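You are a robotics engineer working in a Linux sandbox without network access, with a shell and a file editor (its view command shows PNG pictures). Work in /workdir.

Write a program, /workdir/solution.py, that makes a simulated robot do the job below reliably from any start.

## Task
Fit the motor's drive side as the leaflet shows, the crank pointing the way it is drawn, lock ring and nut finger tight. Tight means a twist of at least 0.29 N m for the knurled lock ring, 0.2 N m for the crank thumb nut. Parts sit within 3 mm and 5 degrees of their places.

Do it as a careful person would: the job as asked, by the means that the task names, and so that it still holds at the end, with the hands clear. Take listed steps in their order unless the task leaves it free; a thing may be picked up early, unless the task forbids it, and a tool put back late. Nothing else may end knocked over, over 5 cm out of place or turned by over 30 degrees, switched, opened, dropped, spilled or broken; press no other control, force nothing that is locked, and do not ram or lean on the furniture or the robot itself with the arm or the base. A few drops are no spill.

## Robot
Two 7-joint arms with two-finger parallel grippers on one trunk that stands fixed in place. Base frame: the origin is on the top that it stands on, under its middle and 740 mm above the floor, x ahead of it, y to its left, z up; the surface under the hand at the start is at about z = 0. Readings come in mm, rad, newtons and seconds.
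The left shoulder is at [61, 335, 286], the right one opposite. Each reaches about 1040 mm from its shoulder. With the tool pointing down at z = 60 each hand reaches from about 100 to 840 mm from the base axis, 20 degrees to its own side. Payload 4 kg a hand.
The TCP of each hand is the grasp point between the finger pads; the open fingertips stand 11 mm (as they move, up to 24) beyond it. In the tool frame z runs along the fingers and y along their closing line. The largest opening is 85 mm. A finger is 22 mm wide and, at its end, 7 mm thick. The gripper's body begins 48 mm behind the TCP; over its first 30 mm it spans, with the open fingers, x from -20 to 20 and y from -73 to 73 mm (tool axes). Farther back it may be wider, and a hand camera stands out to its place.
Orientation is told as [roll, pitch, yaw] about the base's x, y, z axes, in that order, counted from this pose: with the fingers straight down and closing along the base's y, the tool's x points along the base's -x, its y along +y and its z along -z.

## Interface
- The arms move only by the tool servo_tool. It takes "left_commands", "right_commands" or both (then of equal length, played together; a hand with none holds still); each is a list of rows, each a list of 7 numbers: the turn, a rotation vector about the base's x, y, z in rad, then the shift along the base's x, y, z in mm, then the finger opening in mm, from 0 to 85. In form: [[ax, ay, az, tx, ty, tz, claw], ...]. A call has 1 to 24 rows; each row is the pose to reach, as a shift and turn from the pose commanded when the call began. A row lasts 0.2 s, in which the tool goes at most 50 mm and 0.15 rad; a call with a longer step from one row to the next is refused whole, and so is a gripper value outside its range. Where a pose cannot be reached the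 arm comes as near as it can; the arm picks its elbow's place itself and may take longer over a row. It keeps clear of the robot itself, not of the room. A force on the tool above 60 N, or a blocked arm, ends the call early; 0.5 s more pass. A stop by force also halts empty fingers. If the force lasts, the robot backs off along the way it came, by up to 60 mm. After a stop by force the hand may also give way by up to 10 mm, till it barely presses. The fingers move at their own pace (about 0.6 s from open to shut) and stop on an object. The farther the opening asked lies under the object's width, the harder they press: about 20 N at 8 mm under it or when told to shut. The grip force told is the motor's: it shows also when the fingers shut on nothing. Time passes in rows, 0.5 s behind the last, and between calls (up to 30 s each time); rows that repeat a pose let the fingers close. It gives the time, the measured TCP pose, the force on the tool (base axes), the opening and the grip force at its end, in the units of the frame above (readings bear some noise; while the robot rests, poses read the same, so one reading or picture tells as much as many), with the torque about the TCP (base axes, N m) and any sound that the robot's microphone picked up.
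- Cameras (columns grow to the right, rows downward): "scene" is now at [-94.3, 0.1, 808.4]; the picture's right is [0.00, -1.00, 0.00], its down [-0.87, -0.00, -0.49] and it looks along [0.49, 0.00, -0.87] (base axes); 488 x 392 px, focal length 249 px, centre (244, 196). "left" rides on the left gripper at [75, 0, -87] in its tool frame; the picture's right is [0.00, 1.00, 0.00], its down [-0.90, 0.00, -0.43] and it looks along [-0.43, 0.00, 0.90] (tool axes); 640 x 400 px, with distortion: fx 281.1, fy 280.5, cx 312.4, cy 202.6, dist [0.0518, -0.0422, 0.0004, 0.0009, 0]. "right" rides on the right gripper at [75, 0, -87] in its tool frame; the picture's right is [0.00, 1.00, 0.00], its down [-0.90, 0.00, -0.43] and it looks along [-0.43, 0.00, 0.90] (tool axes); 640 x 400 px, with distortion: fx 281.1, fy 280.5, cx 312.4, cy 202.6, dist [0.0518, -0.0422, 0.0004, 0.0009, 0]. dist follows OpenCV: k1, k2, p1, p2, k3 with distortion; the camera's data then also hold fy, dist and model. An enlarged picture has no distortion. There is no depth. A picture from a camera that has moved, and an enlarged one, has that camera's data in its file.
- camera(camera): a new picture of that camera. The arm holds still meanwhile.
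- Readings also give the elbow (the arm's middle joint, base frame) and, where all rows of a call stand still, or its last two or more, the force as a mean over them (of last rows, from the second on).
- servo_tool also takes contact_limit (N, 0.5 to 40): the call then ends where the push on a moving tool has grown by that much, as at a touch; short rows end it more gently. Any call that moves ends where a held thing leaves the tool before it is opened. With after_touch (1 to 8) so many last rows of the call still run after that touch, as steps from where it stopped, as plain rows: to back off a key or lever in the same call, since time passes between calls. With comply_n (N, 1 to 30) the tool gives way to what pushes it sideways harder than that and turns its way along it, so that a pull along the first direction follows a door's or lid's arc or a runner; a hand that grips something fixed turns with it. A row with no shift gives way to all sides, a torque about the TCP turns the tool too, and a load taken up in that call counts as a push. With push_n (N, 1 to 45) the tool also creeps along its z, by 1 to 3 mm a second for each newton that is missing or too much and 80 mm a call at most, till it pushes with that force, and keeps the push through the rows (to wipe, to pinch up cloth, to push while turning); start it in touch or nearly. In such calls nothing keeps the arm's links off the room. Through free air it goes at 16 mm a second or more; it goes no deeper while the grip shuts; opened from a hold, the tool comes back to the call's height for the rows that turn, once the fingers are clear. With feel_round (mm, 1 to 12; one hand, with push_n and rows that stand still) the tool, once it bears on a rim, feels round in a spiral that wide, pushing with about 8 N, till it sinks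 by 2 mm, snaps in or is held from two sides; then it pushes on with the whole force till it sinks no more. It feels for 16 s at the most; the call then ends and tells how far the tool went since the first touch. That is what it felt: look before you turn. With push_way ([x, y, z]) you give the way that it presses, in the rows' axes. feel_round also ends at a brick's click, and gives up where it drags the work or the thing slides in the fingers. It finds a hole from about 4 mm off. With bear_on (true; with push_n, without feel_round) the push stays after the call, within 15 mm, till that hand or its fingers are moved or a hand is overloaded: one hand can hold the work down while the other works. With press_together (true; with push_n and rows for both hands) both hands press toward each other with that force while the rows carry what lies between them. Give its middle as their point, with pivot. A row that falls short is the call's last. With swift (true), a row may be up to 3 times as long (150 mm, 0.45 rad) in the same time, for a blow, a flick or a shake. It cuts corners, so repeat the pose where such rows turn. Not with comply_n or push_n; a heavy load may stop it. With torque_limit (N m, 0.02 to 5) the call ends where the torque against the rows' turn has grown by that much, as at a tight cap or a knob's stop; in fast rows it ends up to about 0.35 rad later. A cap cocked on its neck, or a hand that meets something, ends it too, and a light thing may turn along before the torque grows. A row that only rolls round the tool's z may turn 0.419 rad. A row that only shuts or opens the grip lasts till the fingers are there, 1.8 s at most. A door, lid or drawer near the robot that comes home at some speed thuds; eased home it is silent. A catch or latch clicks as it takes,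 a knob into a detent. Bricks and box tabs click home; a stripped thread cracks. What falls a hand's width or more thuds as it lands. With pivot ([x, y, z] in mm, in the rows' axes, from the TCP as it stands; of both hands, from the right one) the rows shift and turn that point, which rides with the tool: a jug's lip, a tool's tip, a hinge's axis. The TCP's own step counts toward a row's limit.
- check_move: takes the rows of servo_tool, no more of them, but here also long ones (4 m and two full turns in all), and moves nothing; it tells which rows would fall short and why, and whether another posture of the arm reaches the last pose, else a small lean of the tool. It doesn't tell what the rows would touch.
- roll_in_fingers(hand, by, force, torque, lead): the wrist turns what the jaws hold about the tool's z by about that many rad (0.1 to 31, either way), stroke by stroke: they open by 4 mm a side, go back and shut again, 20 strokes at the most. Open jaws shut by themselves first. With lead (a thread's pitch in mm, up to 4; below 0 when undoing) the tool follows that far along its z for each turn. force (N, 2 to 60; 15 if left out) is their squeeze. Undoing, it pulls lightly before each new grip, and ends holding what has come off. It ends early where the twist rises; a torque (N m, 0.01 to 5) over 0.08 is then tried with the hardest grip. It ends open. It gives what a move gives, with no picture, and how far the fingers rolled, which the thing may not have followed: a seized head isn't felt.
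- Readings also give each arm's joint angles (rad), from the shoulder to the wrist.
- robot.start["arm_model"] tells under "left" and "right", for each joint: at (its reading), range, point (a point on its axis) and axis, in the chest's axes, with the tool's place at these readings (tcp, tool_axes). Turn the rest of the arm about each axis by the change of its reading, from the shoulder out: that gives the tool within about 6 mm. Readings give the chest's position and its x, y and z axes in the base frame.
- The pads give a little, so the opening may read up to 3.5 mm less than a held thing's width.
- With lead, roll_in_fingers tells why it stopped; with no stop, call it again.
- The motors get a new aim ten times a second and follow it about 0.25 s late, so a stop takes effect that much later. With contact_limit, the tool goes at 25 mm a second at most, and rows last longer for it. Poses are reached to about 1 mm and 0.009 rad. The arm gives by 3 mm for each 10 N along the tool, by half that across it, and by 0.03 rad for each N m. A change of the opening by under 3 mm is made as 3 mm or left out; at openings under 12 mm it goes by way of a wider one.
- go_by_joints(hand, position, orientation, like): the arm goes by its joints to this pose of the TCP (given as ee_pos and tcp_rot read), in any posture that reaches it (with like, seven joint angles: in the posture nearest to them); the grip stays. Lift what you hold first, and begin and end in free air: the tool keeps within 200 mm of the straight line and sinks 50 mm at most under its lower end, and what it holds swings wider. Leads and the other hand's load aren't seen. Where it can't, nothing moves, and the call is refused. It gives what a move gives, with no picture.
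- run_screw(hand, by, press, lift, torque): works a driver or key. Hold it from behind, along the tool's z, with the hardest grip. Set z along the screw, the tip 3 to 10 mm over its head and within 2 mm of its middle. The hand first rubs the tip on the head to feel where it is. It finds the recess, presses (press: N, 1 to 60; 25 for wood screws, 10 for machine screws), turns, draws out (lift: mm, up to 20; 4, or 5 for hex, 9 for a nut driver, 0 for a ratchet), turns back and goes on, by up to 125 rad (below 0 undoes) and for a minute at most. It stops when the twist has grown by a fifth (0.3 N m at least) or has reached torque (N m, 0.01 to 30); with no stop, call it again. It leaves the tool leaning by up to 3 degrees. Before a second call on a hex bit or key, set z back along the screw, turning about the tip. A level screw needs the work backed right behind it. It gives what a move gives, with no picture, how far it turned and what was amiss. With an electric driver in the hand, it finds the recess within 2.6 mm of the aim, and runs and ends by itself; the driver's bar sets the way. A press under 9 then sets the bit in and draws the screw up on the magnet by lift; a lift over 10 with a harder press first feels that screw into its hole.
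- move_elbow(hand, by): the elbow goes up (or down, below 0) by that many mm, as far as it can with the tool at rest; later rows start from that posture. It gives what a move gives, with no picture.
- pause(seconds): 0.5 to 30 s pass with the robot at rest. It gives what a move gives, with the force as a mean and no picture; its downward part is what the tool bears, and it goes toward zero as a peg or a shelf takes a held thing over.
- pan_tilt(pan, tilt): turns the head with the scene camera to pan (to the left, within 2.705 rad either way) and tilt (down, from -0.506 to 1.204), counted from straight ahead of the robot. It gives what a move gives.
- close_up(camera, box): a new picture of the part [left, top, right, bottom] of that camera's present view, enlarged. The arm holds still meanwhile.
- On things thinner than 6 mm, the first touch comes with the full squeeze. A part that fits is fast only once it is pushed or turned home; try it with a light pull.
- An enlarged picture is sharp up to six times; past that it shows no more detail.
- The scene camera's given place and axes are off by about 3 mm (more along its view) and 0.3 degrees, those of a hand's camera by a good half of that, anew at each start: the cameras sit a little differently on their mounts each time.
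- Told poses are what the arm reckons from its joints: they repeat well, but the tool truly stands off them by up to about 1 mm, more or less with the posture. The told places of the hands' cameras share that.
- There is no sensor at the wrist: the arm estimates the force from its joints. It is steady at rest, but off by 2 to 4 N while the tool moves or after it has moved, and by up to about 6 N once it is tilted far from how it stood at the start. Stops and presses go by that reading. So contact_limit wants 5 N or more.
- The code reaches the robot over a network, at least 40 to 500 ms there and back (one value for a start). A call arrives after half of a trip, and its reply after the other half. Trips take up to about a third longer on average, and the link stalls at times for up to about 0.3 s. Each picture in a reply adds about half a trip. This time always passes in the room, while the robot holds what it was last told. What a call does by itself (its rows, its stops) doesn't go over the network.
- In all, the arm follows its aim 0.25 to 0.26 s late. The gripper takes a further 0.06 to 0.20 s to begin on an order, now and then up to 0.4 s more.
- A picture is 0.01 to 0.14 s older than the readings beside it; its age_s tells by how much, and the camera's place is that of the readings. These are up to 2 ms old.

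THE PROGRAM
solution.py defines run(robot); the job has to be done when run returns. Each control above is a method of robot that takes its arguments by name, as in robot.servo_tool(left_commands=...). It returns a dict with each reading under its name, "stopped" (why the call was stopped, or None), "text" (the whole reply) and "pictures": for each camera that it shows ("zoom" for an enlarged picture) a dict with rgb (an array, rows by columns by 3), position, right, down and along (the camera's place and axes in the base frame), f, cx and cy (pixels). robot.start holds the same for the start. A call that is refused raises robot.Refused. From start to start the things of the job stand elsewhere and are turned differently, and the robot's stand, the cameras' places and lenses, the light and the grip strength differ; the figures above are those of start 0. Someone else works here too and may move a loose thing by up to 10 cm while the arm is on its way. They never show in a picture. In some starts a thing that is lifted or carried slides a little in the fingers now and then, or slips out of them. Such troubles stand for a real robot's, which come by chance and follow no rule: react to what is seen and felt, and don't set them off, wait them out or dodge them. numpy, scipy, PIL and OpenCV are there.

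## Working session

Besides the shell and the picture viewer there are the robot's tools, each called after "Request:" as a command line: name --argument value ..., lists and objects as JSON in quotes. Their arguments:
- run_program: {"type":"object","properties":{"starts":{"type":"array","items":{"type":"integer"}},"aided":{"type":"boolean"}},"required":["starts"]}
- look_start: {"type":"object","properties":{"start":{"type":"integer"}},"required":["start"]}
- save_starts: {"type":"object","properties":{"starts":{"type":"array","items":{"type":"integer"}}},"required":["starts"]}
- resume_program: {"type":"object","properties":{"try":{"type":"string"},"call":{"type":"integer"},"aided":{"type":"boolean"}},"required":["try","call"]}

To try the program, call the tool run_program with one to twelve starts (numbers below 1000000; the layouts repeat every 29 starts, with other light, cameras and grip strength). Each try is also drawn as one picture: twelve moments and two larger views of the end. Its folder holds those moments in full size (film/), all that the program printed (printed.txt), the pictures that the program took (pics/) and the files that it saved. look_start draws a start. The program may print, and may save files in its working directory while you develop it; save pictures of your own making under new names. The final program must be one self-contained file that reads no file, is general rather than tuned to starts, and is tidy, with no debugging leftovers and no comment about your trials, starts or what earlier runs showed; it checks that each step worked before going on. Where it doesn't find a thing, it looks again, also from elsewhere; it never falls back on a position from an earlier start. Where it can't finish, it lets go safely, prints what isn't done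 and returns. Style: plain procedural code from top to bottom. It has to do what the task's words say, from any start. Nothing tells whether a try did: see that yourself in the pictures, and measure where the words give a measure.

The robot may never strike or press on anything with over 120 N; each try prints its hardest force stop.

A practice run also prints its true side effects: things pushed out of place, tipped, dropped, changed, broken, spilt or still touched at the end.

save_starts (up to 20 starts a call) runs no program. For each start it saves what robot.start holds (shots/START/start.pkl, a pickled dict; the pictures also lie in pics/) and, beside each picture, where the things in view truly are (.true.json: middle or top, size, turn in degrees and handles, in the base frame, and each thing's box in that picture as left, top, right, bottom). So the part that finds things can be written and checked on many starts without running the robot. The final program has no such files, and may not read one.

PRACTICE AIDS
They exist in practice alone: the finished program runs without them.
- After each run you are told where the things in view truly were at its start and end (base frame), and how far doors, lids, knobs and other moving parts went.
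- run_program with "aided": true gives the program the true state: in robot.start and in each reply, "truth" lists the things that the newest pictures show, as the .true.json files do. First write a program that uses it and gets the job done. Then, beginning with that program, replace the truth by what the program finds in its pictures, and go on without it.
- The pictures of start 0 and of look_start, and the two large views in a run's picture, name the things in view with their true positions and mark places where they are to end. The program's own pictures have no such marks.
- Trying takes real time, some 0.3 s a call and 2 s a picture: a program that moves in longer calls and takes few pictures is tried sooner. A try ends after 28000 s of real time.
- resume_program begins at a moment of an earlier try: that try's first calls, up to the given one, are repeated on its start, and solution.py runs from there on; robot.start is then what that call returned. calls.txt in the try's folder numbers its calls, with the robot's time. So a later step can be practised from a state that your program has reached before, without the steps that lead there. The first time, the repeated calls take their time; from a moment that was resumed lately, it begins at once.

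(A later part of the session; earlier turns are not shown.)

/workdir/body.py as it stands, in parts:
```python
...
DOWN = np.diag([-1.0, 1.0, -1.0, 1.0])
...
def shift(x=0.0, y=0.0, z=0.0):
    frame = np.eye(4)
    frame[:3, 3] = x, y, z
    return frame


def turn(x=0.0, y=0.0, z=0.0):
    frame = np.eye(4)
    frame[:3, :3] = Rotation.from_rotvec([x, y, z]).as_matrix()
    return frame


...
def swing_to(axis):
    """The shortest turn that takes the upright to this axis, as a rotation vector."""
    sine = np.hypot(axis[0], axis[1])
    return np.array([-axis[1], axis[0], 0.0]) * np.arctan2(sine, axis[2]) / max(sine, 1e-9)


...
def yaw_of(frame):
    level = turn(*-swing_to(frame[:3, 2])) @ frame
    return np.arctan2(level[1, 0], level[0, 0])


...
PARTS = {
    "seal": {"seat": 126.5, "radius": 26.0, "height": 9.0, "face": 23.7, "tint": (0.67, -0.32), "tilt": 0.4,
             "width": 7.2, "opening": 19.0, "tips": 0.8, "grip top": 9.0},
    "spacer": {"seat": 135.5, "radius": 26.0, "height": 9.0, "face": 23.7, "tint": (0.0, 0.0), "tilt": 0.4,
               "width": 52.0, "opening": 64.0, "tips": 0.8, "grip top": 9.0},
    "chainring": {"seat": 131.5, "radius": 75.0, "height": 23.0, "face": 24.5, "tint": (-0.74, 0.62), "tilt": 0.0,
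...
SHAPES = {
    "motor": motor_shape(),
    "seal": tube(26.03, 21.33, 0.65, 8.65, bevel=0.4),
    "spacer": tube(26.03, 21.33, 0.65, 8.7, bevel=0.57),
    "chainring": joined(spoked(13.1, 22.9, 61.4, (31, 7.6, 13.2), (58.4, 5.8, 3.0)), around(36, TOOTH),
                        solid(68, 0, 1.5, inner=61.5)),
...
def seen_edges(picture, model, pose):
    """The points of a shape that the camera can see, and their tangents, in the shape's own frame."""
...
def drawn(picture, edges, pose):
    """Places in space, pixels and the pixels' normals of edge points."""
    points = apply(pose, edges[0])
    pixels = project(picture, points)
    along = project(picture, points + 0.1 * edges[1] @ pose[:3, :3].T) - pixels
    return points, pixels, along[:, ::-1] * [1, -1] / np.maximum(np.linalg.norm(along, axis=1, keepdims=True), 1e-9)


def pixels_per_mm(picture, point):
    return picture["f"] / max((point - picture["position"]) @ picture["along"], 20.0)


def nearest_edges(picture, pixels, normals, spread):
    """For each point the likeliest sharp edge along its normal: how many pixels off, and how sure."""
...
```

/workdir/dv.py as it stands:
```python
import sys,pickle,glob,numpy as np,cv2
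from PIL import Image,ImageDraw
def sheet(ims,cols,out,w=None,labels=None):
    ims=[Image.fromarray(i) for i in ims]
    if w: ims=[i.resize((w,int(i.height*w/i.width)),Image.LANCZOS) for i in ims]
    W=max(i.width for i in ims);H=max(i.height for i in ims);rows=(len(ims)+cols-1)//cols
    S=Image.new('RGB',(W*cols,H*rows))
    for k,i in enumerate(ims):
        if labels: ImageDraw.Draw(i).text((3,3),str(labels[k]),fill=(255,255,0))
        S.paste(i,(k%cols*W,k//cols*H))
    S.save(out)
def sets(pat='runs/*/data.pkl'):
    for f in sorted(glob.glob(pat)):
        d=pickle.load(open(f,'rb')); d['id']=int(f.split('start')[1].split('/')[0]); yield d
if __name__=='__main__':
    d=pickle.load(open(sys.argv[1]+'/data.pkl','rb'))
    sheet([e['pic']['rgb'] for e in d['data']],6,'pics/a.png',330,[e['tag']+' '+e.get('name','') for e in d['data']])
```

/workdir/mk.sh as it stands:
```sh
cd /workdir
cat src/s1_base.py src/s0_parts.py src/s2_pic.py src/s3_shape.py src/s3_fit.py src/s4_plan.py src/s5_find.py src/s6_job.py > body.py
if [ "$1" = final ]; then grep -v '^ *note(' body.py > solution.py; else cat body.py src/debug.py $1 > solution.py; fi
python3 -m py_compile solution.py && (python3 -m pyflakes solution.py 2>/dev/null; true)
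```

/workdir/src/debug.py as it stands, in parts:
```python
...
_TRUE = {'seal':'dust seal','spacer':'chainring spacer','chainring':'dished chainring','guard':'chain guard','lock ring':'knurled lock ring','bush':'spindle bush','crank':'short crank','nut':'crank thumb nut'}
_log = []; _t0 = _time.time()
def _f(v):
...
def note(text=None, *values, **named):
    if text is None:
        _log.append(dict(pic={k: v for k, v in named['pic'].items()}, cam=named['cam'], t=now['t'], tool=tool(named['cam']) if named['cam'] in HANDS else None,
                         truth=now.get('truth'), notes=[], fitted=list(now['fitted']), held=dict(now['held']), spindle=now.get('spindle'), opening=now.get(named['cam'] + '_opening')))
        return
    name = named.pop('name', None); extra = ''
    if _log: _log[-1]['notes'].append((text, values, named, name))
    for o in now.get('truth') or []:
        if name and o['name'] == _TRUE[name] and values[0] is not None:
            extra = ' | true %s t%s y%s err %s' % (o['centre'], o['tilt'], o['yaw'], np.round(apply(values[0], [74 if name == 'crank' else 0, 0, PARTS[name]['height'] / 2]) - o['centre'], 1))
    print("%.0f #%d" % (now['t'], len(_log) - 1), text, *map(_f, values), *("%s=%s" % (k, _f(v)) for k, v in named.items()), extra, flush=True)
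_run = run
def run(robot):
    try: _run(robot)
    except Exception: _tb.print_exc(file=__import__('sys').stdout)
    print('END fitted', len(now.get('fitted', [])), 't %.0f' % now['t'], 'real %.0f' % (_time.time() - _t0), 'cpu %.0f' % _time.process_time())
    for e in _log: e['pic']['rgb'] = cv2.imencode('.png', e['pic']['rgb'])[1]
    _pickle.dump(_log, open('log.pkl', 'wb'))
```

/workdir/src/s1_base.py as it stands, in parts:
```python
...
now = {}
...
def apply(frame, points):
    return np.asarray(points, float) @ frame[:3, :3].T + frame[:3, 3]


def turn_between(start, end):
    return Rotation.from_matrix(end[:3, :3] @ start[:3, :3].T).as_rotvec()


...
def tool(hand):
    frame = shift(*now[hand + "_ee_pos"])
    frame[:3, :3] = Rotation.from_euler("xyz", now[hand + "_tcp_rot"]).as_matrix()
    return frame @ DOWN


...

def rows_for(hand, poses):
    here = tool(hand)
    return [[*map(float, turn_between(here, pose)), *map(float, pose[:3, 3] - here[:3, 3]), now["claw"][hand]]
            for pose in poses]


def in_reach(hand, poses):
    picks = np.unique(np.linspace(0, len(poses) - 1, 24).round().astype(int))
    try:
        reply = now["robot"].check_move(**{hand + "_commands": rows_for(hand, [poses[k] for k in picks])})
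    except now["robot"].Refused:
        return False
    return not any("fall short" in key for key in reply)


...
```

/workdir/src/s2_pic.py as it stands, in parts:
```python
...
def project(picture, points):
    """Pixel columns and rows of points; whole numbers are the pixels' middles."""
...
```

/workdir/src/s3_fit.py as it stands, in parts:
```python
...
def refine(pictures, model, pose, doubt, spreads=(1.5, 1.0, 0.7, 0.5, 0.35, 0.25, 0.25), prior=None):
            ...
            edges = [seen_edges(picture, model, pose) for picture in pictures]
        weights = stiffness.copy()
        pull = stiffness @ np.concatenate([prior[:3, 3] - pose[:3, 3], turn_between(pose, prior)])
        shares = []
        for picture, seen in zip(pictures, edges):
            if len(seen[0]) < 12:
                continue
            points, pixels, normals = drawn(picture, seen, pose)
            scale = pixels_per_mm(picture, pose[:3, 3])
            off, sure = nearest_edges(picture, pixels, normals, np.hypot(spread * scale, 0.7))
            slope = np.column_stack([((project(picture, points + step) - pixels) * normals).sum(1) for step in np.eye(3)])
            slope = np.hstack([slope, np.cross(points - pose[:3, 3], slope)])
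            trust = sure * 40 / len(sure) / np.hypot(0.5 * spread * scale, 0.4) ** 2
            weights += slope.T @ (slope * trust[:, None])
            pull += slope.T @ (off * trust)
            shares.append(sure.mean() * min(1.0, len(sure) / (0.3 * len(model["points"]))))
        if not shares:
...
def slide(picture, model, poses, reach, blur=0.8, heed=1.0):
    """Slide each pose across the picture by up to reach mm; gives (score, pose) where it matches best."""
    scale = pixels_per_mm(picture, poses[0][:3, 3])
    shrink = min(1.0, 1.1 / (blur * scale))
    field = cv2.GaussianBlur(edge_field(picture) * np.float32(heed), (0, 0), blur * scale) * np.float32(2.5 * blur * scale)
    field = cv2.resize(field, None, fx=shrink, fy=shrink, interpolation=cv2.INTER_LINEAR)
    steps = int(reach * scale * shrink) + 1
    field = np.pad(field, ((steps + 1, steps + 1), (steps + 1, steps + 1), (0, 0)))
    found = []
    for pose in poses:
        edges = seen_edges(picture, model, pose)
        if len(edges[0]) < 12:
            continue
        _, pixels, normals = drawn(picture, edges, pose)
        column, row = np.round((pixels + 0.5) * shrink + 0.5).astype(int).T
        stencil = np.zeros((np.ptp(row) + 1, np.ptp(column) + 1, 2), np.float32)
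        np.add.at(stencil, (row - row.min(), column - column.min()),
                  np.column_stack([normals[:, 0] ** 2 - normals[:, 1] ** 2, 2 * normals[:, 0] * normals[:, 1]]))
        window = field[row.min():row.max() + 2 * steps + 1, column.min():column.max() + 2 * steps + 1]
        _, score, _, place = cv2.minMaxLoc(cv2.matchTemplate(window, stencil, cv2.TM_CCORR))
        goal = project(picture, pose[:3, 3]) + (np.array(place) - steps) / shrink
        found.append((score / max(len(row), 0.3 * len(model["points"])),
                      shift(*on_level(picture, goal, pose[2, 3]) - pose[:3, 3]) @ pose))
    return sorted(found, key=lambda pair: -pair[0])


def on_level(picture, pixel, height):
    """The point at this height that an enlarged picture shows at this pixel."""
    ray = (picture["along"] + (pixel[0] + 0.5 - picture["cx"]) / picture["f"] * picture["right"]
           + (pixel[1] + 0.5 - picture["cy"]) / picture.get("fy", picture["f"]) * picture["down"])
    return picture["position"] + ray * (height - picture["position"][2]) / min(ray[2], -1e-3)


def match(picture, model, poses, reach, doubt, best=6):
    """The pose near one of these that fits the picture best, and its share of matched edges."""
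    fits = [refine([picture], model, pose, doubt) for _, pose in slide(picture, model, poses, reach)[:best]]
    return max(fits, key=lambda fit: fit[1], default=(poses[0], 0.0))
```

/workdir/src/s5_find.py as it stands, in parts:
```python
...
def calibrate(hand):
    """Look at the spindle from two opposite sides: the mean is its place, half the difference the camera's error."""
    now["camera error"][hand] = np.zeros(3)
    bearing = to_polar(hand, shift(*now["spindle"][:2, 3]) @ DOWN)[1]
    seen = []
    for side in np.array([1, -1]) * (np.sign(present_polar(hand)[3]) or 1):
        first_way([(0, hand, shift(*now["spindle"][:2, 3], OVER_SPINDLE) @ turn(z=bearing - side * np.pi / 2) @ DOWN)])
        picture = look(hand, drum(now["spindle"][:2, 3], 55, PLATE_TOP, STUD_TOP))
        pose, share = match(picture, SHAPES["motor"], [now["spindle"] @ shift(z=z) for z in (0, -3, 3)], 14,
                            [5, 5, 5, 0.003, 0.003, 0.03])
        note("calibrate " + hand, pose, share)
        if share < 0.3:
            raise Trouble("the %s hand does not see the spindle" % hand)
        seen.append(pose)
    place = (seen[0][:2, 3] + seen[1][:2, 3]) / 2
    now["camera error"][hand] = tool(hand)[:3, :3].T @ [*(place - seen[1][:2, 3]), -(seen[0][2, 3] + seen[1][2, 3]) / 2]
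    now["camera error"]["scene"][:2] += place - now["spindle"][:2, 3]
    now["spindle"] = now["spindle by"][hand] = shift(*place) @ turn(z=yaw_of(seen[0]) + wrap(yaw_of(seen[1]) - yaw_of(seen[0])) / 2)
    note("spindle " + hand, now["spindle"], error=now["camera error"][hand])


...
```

Request:
run_program --starts '[0,33,36]' --aided true

```text
start 0: the program ran to its end; ended at 18 s after 15 calls; force stops 0; side effects: none; picture: runs/020_start0/film.png
truly, at the start (base frame, mm): dust seal middle [134.0, 231.0, 5.0], turned -19.0 degrees; chainring spacer middle [285.0, -140.0, 14.0], turned -90.0 degrees; dished chainring middle [400.0, 279.0, 21.0], turned 87.0 degrees; chain guard middle [361.0, -331.0, 20.0], turned 120.0 degrees; spindle bush middle [165.0, -300.0, 5.0], turned 49.0 degrees; short crank middle [275.0, 151.0, 18.0], turned -90.0 degrees; knurled lock ring middle [127.0, -134.0, 6.0], turned -114.0 degrees; crank thumb nut middle [251.0, -9.0, 16.0], turned -114.0 degrees; cradled motor middle [405.0, -5.0, 113.0], turned -90.0 degrees; drive kit board middle [375.0, -10.0, 5.0], turned -90.0 degrees; motor leaflet middle [625.0, 256.0, 133.0], turned -90.0 degrees
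truly, at the end (base frame, mm): dust seal middle [134.0, 231.0, 5.0], turned -19.0 degrees; chainring spacer middle [285.0, -140.0, 14.0], turned -90.0 degrees; dished chainring middle [400.0, 279.0, 21.0], turned 87.0 degrees; chain guard middle [361.0, -331.0, 20.0], turned 120.0 degrees; spindle bush middle [165.0, -300.0, 5.0], turned 49.0 degrees; short crank middle [275.0, 151.0, 18.0], turned -90.0 degrees; knurled lock ring middle [127.0, -134.0, 6.0], turned -114.0 degrees; crank thumb nut middle [251.0, -9.0, 16.0], turned -114.0 degrees; cradled motor middle [405.0, -5.0, 113.0], turned -90.0 degrees; drive kit board middle [375.0, -10.0, 5.0], turned -90.0 degrees; motor leaflet middle [625.0, 256.0, 133.0], turned -90.0 degrees
0 #1 motor [402.4 -38.2 0.2] tilt(-0.0 0.0) yaw -89.5 0.49 
15 #2 calibrate left [404.3 -35.5 -0.1] tilt(0.1 0.1) yaw -90.0 0.50 
Traceback (most recent call last):
  File "solution.py", line 1145, in run
    try: _run(robot)
         ~~~~^^^^^^^
  File "solution.py", line 1097, in run
    calibrate(hand)
    ~~~~~~~~~^^^^^^
  File "solution.py", line 856, in calibrate
    first_way([(0, hand, shift(*now["spindle"][:2, 3], OVER_SPINDLE) @ turn(z=bearing - side * np.pi / 2) @ DOWN)])
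    ~~~~~~~~~^^^^^^^^^^^^^^^^^^^^^^^^^^^^^^^^^^^^^^^^^^^^^^^^^^^^^^^^^^^^^^^^^^^^^^^^^^^^^^^^^^^^^^^^^^^^^^^^^^^^^^
  File "solution.py", line 725, in first_way
    raise Trouble("no way leads there")
<run_path>.Trouble: no way leads there
END fitted 0 t 15 real 37 cpu 3

start 33: the program ran to its end; ended at 14 s after 9 calls; force stops 0; side effects: none; picture: runs/020_start33/film.png
truly, at the start (base frame, mm): dust seal middle [158.0, 290.0, 5.0], turned -106.0 degrees; chainring spacer middle [164.0, -164.0, 5.0], turned -112.0 degrees; dished chainring middle [415.0, 307.0, 21.0], turned -106.0 degrees; chain guard middle [460.0, -327.0, 20.0], turned -97.0 degrees; spindle bush middle [278.0, -378.0, 10.0], turned -69.0 degrees; short crank middle [199.0, 181.0, 15.0], turned 180.0 degrees; knurled lock ring middle [289.0, -161.0, 15.0], turned 140.0 degrees; crank thumb nut middle [161.0, -73.0, 7.0], turned 78.0 degrees; cradled motor middle [405.0, -5.0, 113.0], turned -90.0 degrees; motor leaflet middle [632.0, 250.0, 133.0], turned -90.0 degrees; drive kit board middle [375.0, -10.0, 5.0], turned -90.0 degrees
truly, at the end (base frame, mm): dust seal middle [158.0, 290.0, 5.0], turned -106.0 degrees; chainring spacer middle [164.0, -164.0, 5.0], turned -112.0 degrees; dished chainring middle [415.0, 307.0, 21.0], turned -106.0 degrees; chain guard middle [460.0, -327.0, 20.0], turned -97.0 degrees; spindle bush middle [278.0, -378.0, 10.0], turned -69.0 degrees; short crank middle [199.0, 181.0, 15.0], turned 180.0 degrees; knurled lock ring middle [289.0, -161.0, 15.0], turned 140.0 degrees; crank thumb nut middle [161.0, -73.0, 7.0], turned 78.0 degrees; cradled motor middle [405.0, -5.0, 113.0], turned -90.0 degrees; drive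 kit board middle [375.0, -10.0, 5.0], turned -90.0 degrees; motor leaflet middle [632.0, 250.0, 133.0], turned -90.0 degrees
0 #1 motor [402.0 -32.6 0.3] tilt(0.0 0.0) yaw -89.4 0.50 
14 #2 calibrate left [406.4 -33.7 0.6] tilt(-0.0 0.1) yaw -88.7 0.22 
Traceback (most recent call last):
  File "solution.py", line 1145, in run
    try: _run(robot)
         ~~~~^^^^^^^
  File "solution.py", line 1097, in run
    calibrate(hand)
    ~~~~~~~~~^^^^^^
  File "solution.py", line 862, in calibrate
    raise Trouble("the %s hand does not see the spindle" % hand)
<run_path>.Trouble: the left hand does not see the spindle
END fitted 0 t 14 real 22 cpu 3

start 36: the program ran to its end; ended at 12 s after 7 calls; force stops 0; side effects: none; picture: runs/020_start36/film.png
truly, at the start (base frame, mm): dust seal middle [296.0, 385.0, 5.0], turned -172.0 degrees; chainring spacer middle [276.0, 50.0, 14.0], turned 134.0 degrees; dished chainring middle [407.0, 240.0, 21.0], turned -3.0 degrees; chain guard middle [429.0, -314.0, 20.0], turned 68.0 degrees; spindle bush middle [158.0, -325.0, 5.0], turned 146.0 degrees; short crank middle [211.0, 176.0, 16.0], turned -170.0 degrees; knurled lock ring middle [202.0, -227.0, 6.0], turned 161.0 degrees; crank thumb nut middle [135.0, -64.0, 7.0], turned 36.0 degrees; cradled motor middle [405.0, -5.0, 113.0], turned -90.0 degrees; drive kit board middle [375.0, -10.0, 5.0], turned -90.0 degrees; motor leaflet middle [623.0, 242.0, 133.0], turned -90.0 degrees
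truly, at the end (base frame, mm): dust seal middle [296.0, 385.0, 5.0], turned -172.0 degrees; chainring spacer middle [276.0, 50.0, 14.0], turned 134.0 degrees; dished chainring middle [407.0, 240.0, 21.0], turned -3.0 degrees; chain guard middle [429.0, -314.0, 20.0], turned 68.0 degrees; spindle bush middle [158.0, -325.0, 5.0], turned 146.0 degrees; short crank middle [211.0, 176.0, 16.0], turned -170.0 degrees; knurled lock ring middle [202.0, -227.0, 6.0], turned 161.0 degrees; crank thumb nut middle [135.0, -64.0, 7.0], turned 36.0 degrees; cradled motor middle [405.0, -5.0, 113.0], turned -90.0 degrees; drive kit board middle [375.0, -10.0, 5.0], turned -90.0 degrees; motor leaflet middle [623.0, 242.0, 133.0], turned -90.0 degrees
0 #1 motor [399.6 -38.3 -0.0] tilt(-0.1 0.1) yaw -90.4 0.42 
11 #2 calibrate left [404.5 -35.6 1.8] tilt(0.1 -0.0) yaw -90.6 0.22 
Traceback (most recent call last):
  File "solution.py", line 1145, in run
    try: _run(robot)
         ~~~~^^^^^^^
  File "solution.py", line 1097, in run
    calibrate(hand)
    ~~~~~~~~~^^^^^^
  File "solution.py", line 862, in calibrate
    raise Trouble("the %s hand does not see the spindle" % hand)
<run_path>.Trouble: the left hand does not see the spindle
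END fitted 0 t 11 real 19 cpu 4
```

```bash
cd /workdir && python3 - <<'E'
s=open('src/debug.py').read()
s=s.replace('extra, flush=True)',"extra, flush=True, file=_out)").replace("_log = []; _t0","_out = open('notes.txt', 'w'); _log = []; _t0")
s=s.replace("_tb.print_exc(file=__import__('sys').stdout)","_tb.print_exc(file=_out); print('CRASH', _tb.format_exc()[-150:])")
s=s.replace("    for e in _log: e['pic']","    _out.close()\n    for e in _log: e['pic']")
open('src/debug.py','w').write(s)
E
cat > off.py <<'E'
import sys,time,pickle,json,os,glob
def note(*a,**k): pass
exec(open('body.py').read())
from dv import sets,sheet
TRUE={'seal':'dust seal','spacer':'chainring spacer','chainring':'dished chainring','guard':'chain guard','lock ring':'knurled lock ring','bush':'spindle bush','crank':'short crank','nut':'crank thumb nut'}
def true_pose(o,name): return shift(*o['centre'])@turn(z=np.radians(o['yaw']))@shift(-74 if name=='crank' else 0,0,-PARTS[name]['height']/2)
def true_spindle(d): c=d['truth']['cradled motor']['centre']; return shift(c[0],c[1]-30,0)@turn(z=-np.pi/2)
def overlay(pic,model,pose,col=(0,255,0),im=None):
    im=pic['rgb'].copy() if im is None else im
    e=seen_edges(pic,model,pose)
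    if len(e[0]):
        _,px,n=drawn(pic,e,pose); off,sure=nearest_edges(pic,px,n,np.hypot(.25*pixels_per_mm(pic,pose[:3,3]),.7))
        for p,s in zip(px,sure): cv2.circle(im,tuple(int(round(v*16)) for v in p),20,col if s>.4 else (255,0,255),-1,cv2.LINE_AA,4)
    return im
def load(run):
    run=run if '/' in run else sorted(glob.glob('runs/*'+run))[-1]
    L=pickle.load(open(run+'/log.pkl','rb'))
    for e in L: e['pic']['rgb']=cv2.imdecode(e['pic']['rgb'],-1)
    return L
def fp(v): return "[%.1f %.1f %.1f] tilt(%.1f %.1f) yaw %.1f" % (*v[:3, 3], *np.degrees(swing_to(v[:3, 2] * np.sign(v[2, 2]))[:2]), np.degrees(yaw_of(v if v[2, 2] > 0 else v @ DOWN)))
E
cat > sh.py <<'E'
# sh.py cols width run:k,k,k run:k ...  (add 'n' to the width for no overlay)
exec(open('off.py').read())
ims=[];lab=[]
for a in sys.argv[3:]:
    r,ks=a.split(':'); L=load(r)
    for k in ks.split(','):
        e=L[int(k)]; im=e['pic']['rgb'].copy(); t=''
        for text,vals,named,name in e['notes']:
            key=name or ('motor' if text.split()[0] in('motor','calibrate','respindle') else None)
            if key and vals[0] is not None:
                t+=' '+text+' %.2f'%vals[1]
                if 'n' not in sys.argv[2]: overlay(e['pic'],SHAPES[key],vals[0],im=im)
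        if 'fingers' in e['pic'] and 'n' not in sys.argv[2]: cv2.drawContours(im,cv2.findContours(e['pic']['fingers'],0,1)[0],-1,(255,255,0),1)
        ims.append(im); lab.append(f"{r}#{k}{t}")
sheet(ims,int(sys.argv[1]),'pics/a.png',int(sys.argv[2].strip('n')),lab)
E
python3 sh.py 3 560 _start0:1,2 _start33:1,2 _start36:1,2; cat runs/020_start0/calls.txt | cut -c1-150
```

```text
1 0.2 s close_up
2 3.5 s close_up
3 7.2 s go_by_joints
4 7.7 s check_move
5 11.4 s servo_tool
6 11.9 s check_move
7 14.6 s servo_tool
8 15.0 s close_up
9 15.6 s check_move
10 16.1 s check_move
11 16.6 s check_move
12 17.0 s check_move
13 17.4 s check_move
14 17.8 s check_move
15 18.2 s check_move
```

View /workdir/pics/a.png

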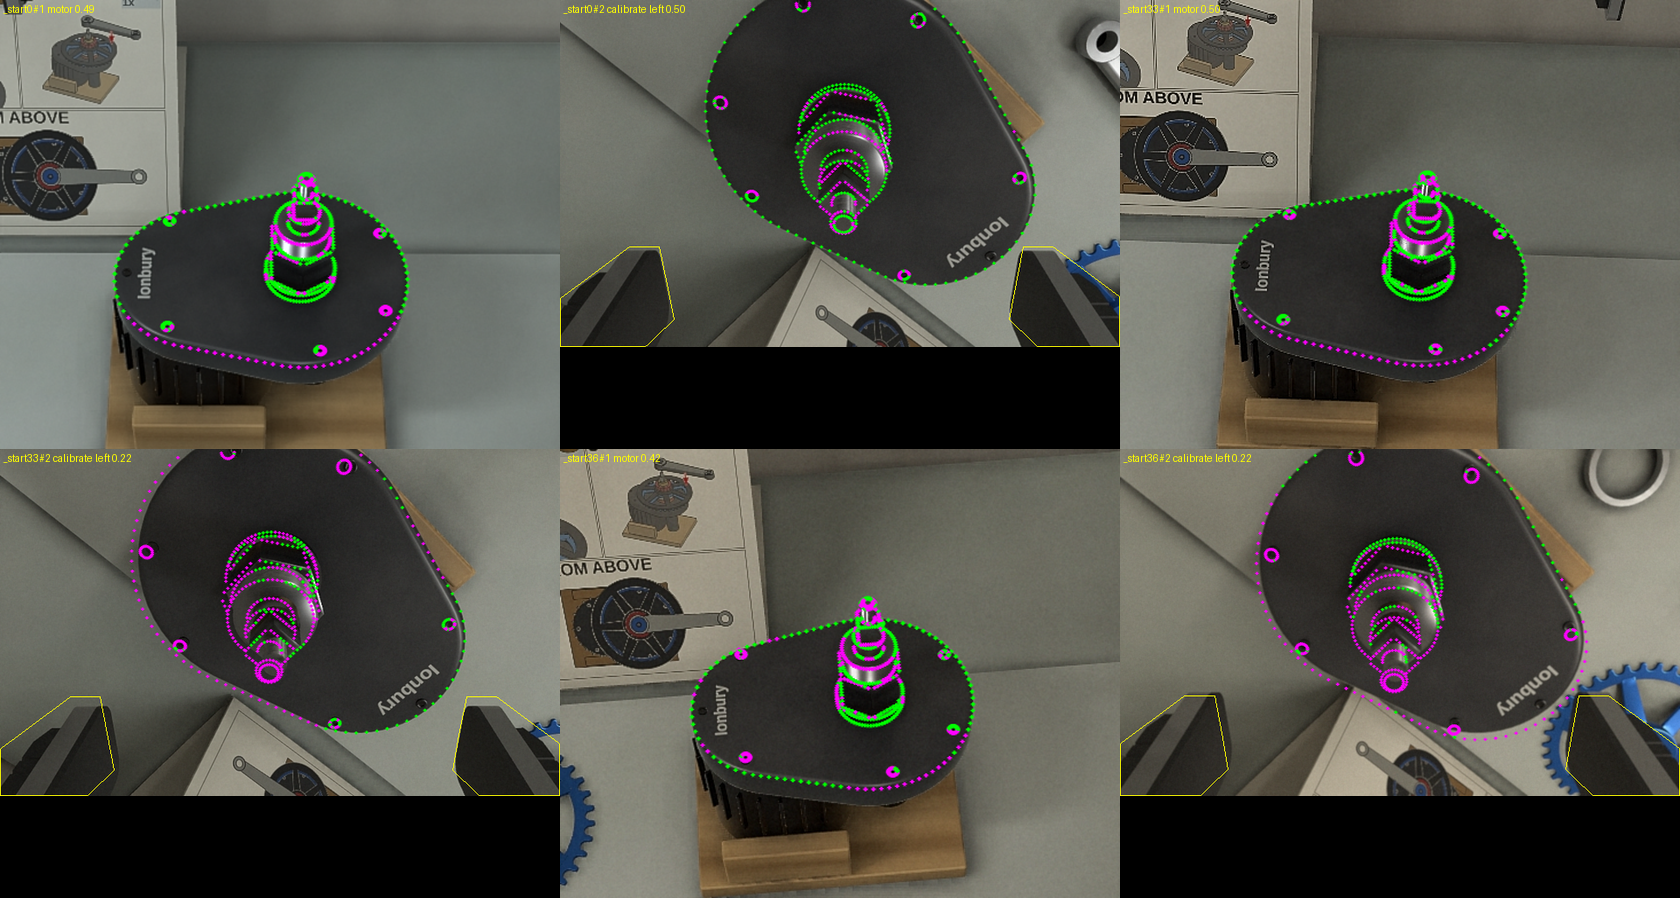

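```bash
cd /workdir && python3 - <<'E'
s=open('src/s3_fit.py').read()
s=s.replace('''        _, pixels, normals = drawn(picture, edges, pose)
        column, row = np.round''','''        points, pixels, normals = drawn(picture, edges, pose)
        column, row = np.round''')
s=s.replace('''        goal = project(picture, pose[:3, 3]) + (np.array(place) - steps) / shrink
        found.append((score / max(len(row), 0.3 * len(model["points"])),
                      shift(*on_level(picture, goal, pose[2, 3]) - pose[:3, 3]) @ pose))''','''        middle = points.mean(0)
        goal = on_level(picture, project(picture, middle) + (np.array(place) - steps) / shrink, middle[2])
        found.append((score / max(len(row), 0.3 * len(model["points"])), shift(*goal - middle) @ pose))''')
s=s.replace('''    scale = pixels_per_mm(picture, poses[0][:3, 3])
    shrink''','''    scale = pixels_per_mm(picture, apply(poses[0], model["points"].mean(0)))
    shrink''')
s=s.replace('scale = pixels_per_mm(picture, pose[:3, 3])','scale = pixels_per_mm(picture, points.mean(0))')
open('src/s3_fit.py','w').write(s)
s=open('src/s1_base.py').read()
s=s.replace('''    except now["robot"].Refused:
        return False
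    return not any(''','''    except now["robot"].Refused as refusal:
        note("refused %s" % refusal)
        return False
    note("check " + str([value for key, value in reply.items() if "fall short" in key])[:300]) if any("fall short" in key for key in reply) else 0
    return not any(''')
open('src/s1_base.py','w').write(s)
s=open('src/s5_find.py').read()
s=s.replace('''        pose, share = match(picture, SHAPES["motor"], [now["spindle"] @ shift(z=z) for z in (0, -3, 3)], 14,
                            [5, 5, 5, 0.003, 0.003, 0.03])
''','''        pose = now["spindle"]
        for reach in (16, 4):
            pose, share = match(picture, SHAPES["motor"], [pose @ shift(z=z) for z in (0, -3, 3)], reach, [5, 5, 5, 0.002, 0.002, 0.03])
''')
open('src/s5_find.py','w').write(s)
E
sh mk.sh
```

```text
(no output)
```

Request:
run_program --starts '[33]' --aided true

```text
start 33: the program ran to its end; ended at 32 s after 26 calls; force stops 0; side effects: none; picture: runs/021_start33/film.png
truly, at the start (base frame, mm): dust seal middle [158.0, 290.0, 5.0], turned -106.0 degrees; chainring spacer middle [164.0, -164.0, 5.0], turned -112.0 degrees; dished chainring middle [415.0, 307.0, 21.0], turned -106.0 degrees; chain guard middle [460.0, -327.0, 20.0], turned -97.0 degrees; spindle bush middle [278.0, -378.0, 10.0], turned -69.0 degrees; short crank middle [199.0, 181.0, 15.0], turned 180.0 degrees; knurled lock ring middle [289.0, -161.0, 15.0], turned 140.0 degrees; crank thumb nut middle [161.0, -73.0, 7.0], turned 78.0 degrees; cradled motor middle [405.0, -5.0, 113.0], turned -90.0 degrees; motor leaflet middle [632.0, 250.0, 133.0], turned -90.0 degrees; drive kit board middle [375.0, -10.0, 5.0], turned -90.0 degrees
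truly, at the end (base frame, mm): dust seal middle [158.0, 290.0, 5.0], turned -106.0 degrees; chainring spacer middle [164.0, -164.0, 5.0], turned -112.0 degrees; dished chainring middle [415.0, 307.0, 21.0], turned -106.0 degrees; chain guard middle [460.0, -327.0, 20.0], turned -97.0 degrees; spindle bush middle [278.0, -378.0, 10.0], turned -69.0 degrees; short crank middle [199.0, 181.0, 15.0], turned 180.0 degrees; knurled lock ring middle [289.0, -161.0, 15.0], turned 140.0 degrees; crank thumb nut middle [161.0, -73.0, 7.0], turned 78.0 degrees; cradled motor middle [405.0, -5.0, 113.0], turned -90.0 degrees; drive kit board middle [375.0, -10.0, 5.0], turned -90.0 degrees; motor leaflet middle [632.0, 250.0, 133.0], turned -90.0 degrees
CRASH ^^^^^^^^^^^^^^^^^^^^^^^^^
  File "solution.py", line 727, in first_way
    raise Trouble("no way leads there")
<run_path>.Trouble: no way leads there

END fitted 0 t 31 real 72 cpu 3
```

```bash
cd /workdir && cut -c1-330 $(ls -d runs/*|tail -1)/notes.txt | head -20
```

```text
0 #1 motor [402.0 -32.6 0.2] tilt(0.0 0.0) yaw -89.7 0.52 
14 #2 calibrate left [405.5 -31.1 -2.2] tilt(0.3 0.0) yaw -90.1 0.61 
21 #3 calibrate left [404.6 -37.4 -2.7] tilt(-0.1 0.1) yaw -89.1 0.56 
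21 #3 spindle left [405.1 -34.3 0.0] tilt(-0.0 0.0) yaw -89.6 error=[2.5, -1.98, -2.45] 
31 #4 calibrate right [408.6 -35.9 0.1] tilt(0.1 -0.1) yaw -90.1 0.61 
31 #4 check ['row 23, 24 (row 23: joint 6, 7 at its end (1 is at the shoulder); short by 2.0 mm and 0.593 rad; another posture of the arm reaches the last pose)'] 
31 #4 check ['row 23, 24 (row 23: joint 6, 7 at its end (1 is at the shoulder); short by 2.0 mm and 0.593 rad; another posture of the arm reaches the last pose)'] 
31 #4 check ['row 23, 24 (row 23: joint 6, 7 at its end (1 is at the shoulder); short by 2.0 mm and 0.593 rad; another posture of the arm reaches the last pose)'] 
31 #4 check ['row 23, 24 (row 23: joint 6, 7 at its end (1 is at the shoulder); short by 2.0 mm and 0.593 rad; another posture of the arm reaches the last pose)'] 
31 #4 check ['row 22, 23, 24 (row 22: joint 6, 7 at its end (1 is at the shoulder); short by 2.0 mm and 0.593 rad; another posture of the arm reaches the last pose)'] 
31 #4 check ['row 22, 23, 24 (row 22: joint 6, 7 at its end (1 is at the shoulder); short by 1.0 mm and 0.716 rad; another posture of the arm reaches the last pose)'] 
31 #4 check ['row 21, 22, 23, 24 (row 21: joint 6, 7 at its end (1 is at the shoulder); short by 4.0 mm and 0.803 rad; another posture of the arm reaches the last pose)'] 
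Traceback (most recent call last):
  File "solution.py", line 1148, in run
    try: _run(robot)
         ~~~~^^^^^^^
  File "solution.py", line 1100, in run
    calibrate(hand)
    ~~~~~~~~~^^^^^^
  File "solution.py", line 858, in calibrate
```

```bash
cd /workdir && python3 - <<'E'
s=open('src/s1_base.py').read()
a=s.index('def rows_for('); b=s.index('def in_reach(')
s=s[:a]+'''def rows_for(hand, poses):
    here, rows, last = tool(hand), [], np.zeros(3)
    for pose in poses:
        spin = turn_between(here, pose)
        last = spin if np.linalg.norm(spin - last) < np.pi else spin * (1 - 2 * np.pi / np.linalg.norm(spin))
        rows.append([*map(float, last), *map(float, pose[:3, 3] - here[:3, 3]), now["claw"][hand]])
    return rows


'''+s[b:]
open('src/s1_base.py','w').write(s)
E
sh mk.sh
```

```text
(no output)
```

Request:
run_program --starts '[0,36]' --aided true

```text
start 0: the program ran to its end; ended at 347 s after 174 calls; force stops 0; side effects: none; picture: runs/022_start0/film.png
truly, at the start (base frame, mm): dust seal middle [134.0, 231.0, 5.0], turned -19.0 degrees; chainring spacer middle [285.0, -140.0, 14.0], turned -90.0 degrees; dished chainring middle [400.0, 279.0, 21.0], turned 87.0 degrees; chain guard middle [361.0, -331.0, 20.0], turned 120.0 degrees; spindle bush middle [165.0, -300.0, 5.0], turned 49.0 degrees; short crank middle [275.0, 151.0, 18.0], turned -90.0 degrees; knurled lock ring middle [127.0, -134.0, 6.0], turned -114.0 degrees; crank thumb nut middle [251.0, -9.0, 16.0], turned -114.0 degrees; cradled motor middle [405.0, -5.0, 113.0], turned -90.0 degrees; drive kit board middle [375.0, -10.0, 5.0], turned -90.0 degrees; motor leaflet middle [625.0, 256.0, 133.0], turned -90.0 degrees
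truly, at the end (base frame, mm): dust seal middle [405.0, -35.0, 131.0], turned -23.0 degrees; chainring spacer middle [405.0, -35.0, 140.0], turned -90.0 degrees; dished chainring middle [405.0, -35.0, 143.0], turned 90.0 degrees; chain guard middle [405.0, -34.0, 154.0], turned 150.0 degrees; spindle bush middle [165.0, -300.0, 5.0], turned 49.0 degrees; short crank middle [275.0, 151.0, 18.0], turned -90.0 degrees; knurled lock ring middle [405.0, -35.0, 172.0], turned 86.0 degrees; crank thumb nut middle [251.0, -9.0, 16.0], turned -114.0 degrees; cradled motor middle [405.0, -5.0, 113.0], turned -90.0 degrees; drive kit board middle [375.0, -10.0, 5.0], turned -90.0 degrees; motor leaflet middle [625.0, 256.0, 133.0], turned -90.0 degrees
CRASH ^^^^^^^^^^^^^^^^^^^^^^^^^^^^^^^^^^^^^^^^^^^^^^^^^^^^^^^^^^^^^^^^^^^^^^^^^^^^^^^^^^^^^^^^^^^
TypeError: note() got multiple values for argument 'text'

END fitted 4 t 347 real 601 cpu 21

start 36: the program ran to its end; ended at 184 s after 119 calls; force stops 0; side effects: none; picture: runs/022_start36/film.png
truly, at the start (base frame, mm): dust seal middle [296.0, 385.0, 5.0], turned -172.0 degrees; chainring spacer middle [276.0, 50.0, 14.0], turned 134.0 degrees; dished chainring middle [407.0, 240.0, 21.0], turned -3.0 degrees; chain guard middle [429.0, -314.0, 20.0], turned 68.0 degrees; spindle bush middle [158.0, -325.0, 5.0], turned 146.0 degrees; short crank middle [211.0, 176.0, 16.0], turned -170.0 degrees; knurled lock ring middle [202.0, -227.0, 6.0], turned 161.0 degrees; crank thumb nut middle [135.0, -64.0, 7.0], turned 36.0 degrees; cradled motor middle [405.0, -5.0, 113.0], turned -90.0 degrees; drive kit board middle [375.0, -10.0, 5.0], turned -90.0 degrees; motor leaflet middle [623.0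, 242.0, 133.0], turned -90.0 degrees
truly, at the end (base frame, mm): dust seal middle [405.0, -35.0, 131.0], turned 160.0 degrees; chainring spacer middle [406.0, -35.0, 140.0], turned 121.0 degrees; dished chainring middle [405.0, -35.0, 143.0], turned -30.0 degrees; chain guard middle [428.0, -313.0, 20.0], turned 67.0 degrees; spindle bush middle [158.0, -325.0, 5.0], turned 146.0 degrees; short crank middle [211.0, 176.0, 16.0], turned -170.0 degrees; knurled lock ring middle [202.0, -227.0, 6.0], turned 161.0 degrees; crank thumb nut middle [135.0, -64.0, 7.0], turned 36.0 degrees; cradled motor middle [405.0, -5.0, 113.0], turned -90.0 degrees; drive kit board middle [375.0, -10.0, 5.0], turned -90.0 degrees; motor leaflet middle [623.0, 242.0, 133.0], turned -90.0 degrees
END fitted 3 t 184 real 332 cpu 18
```

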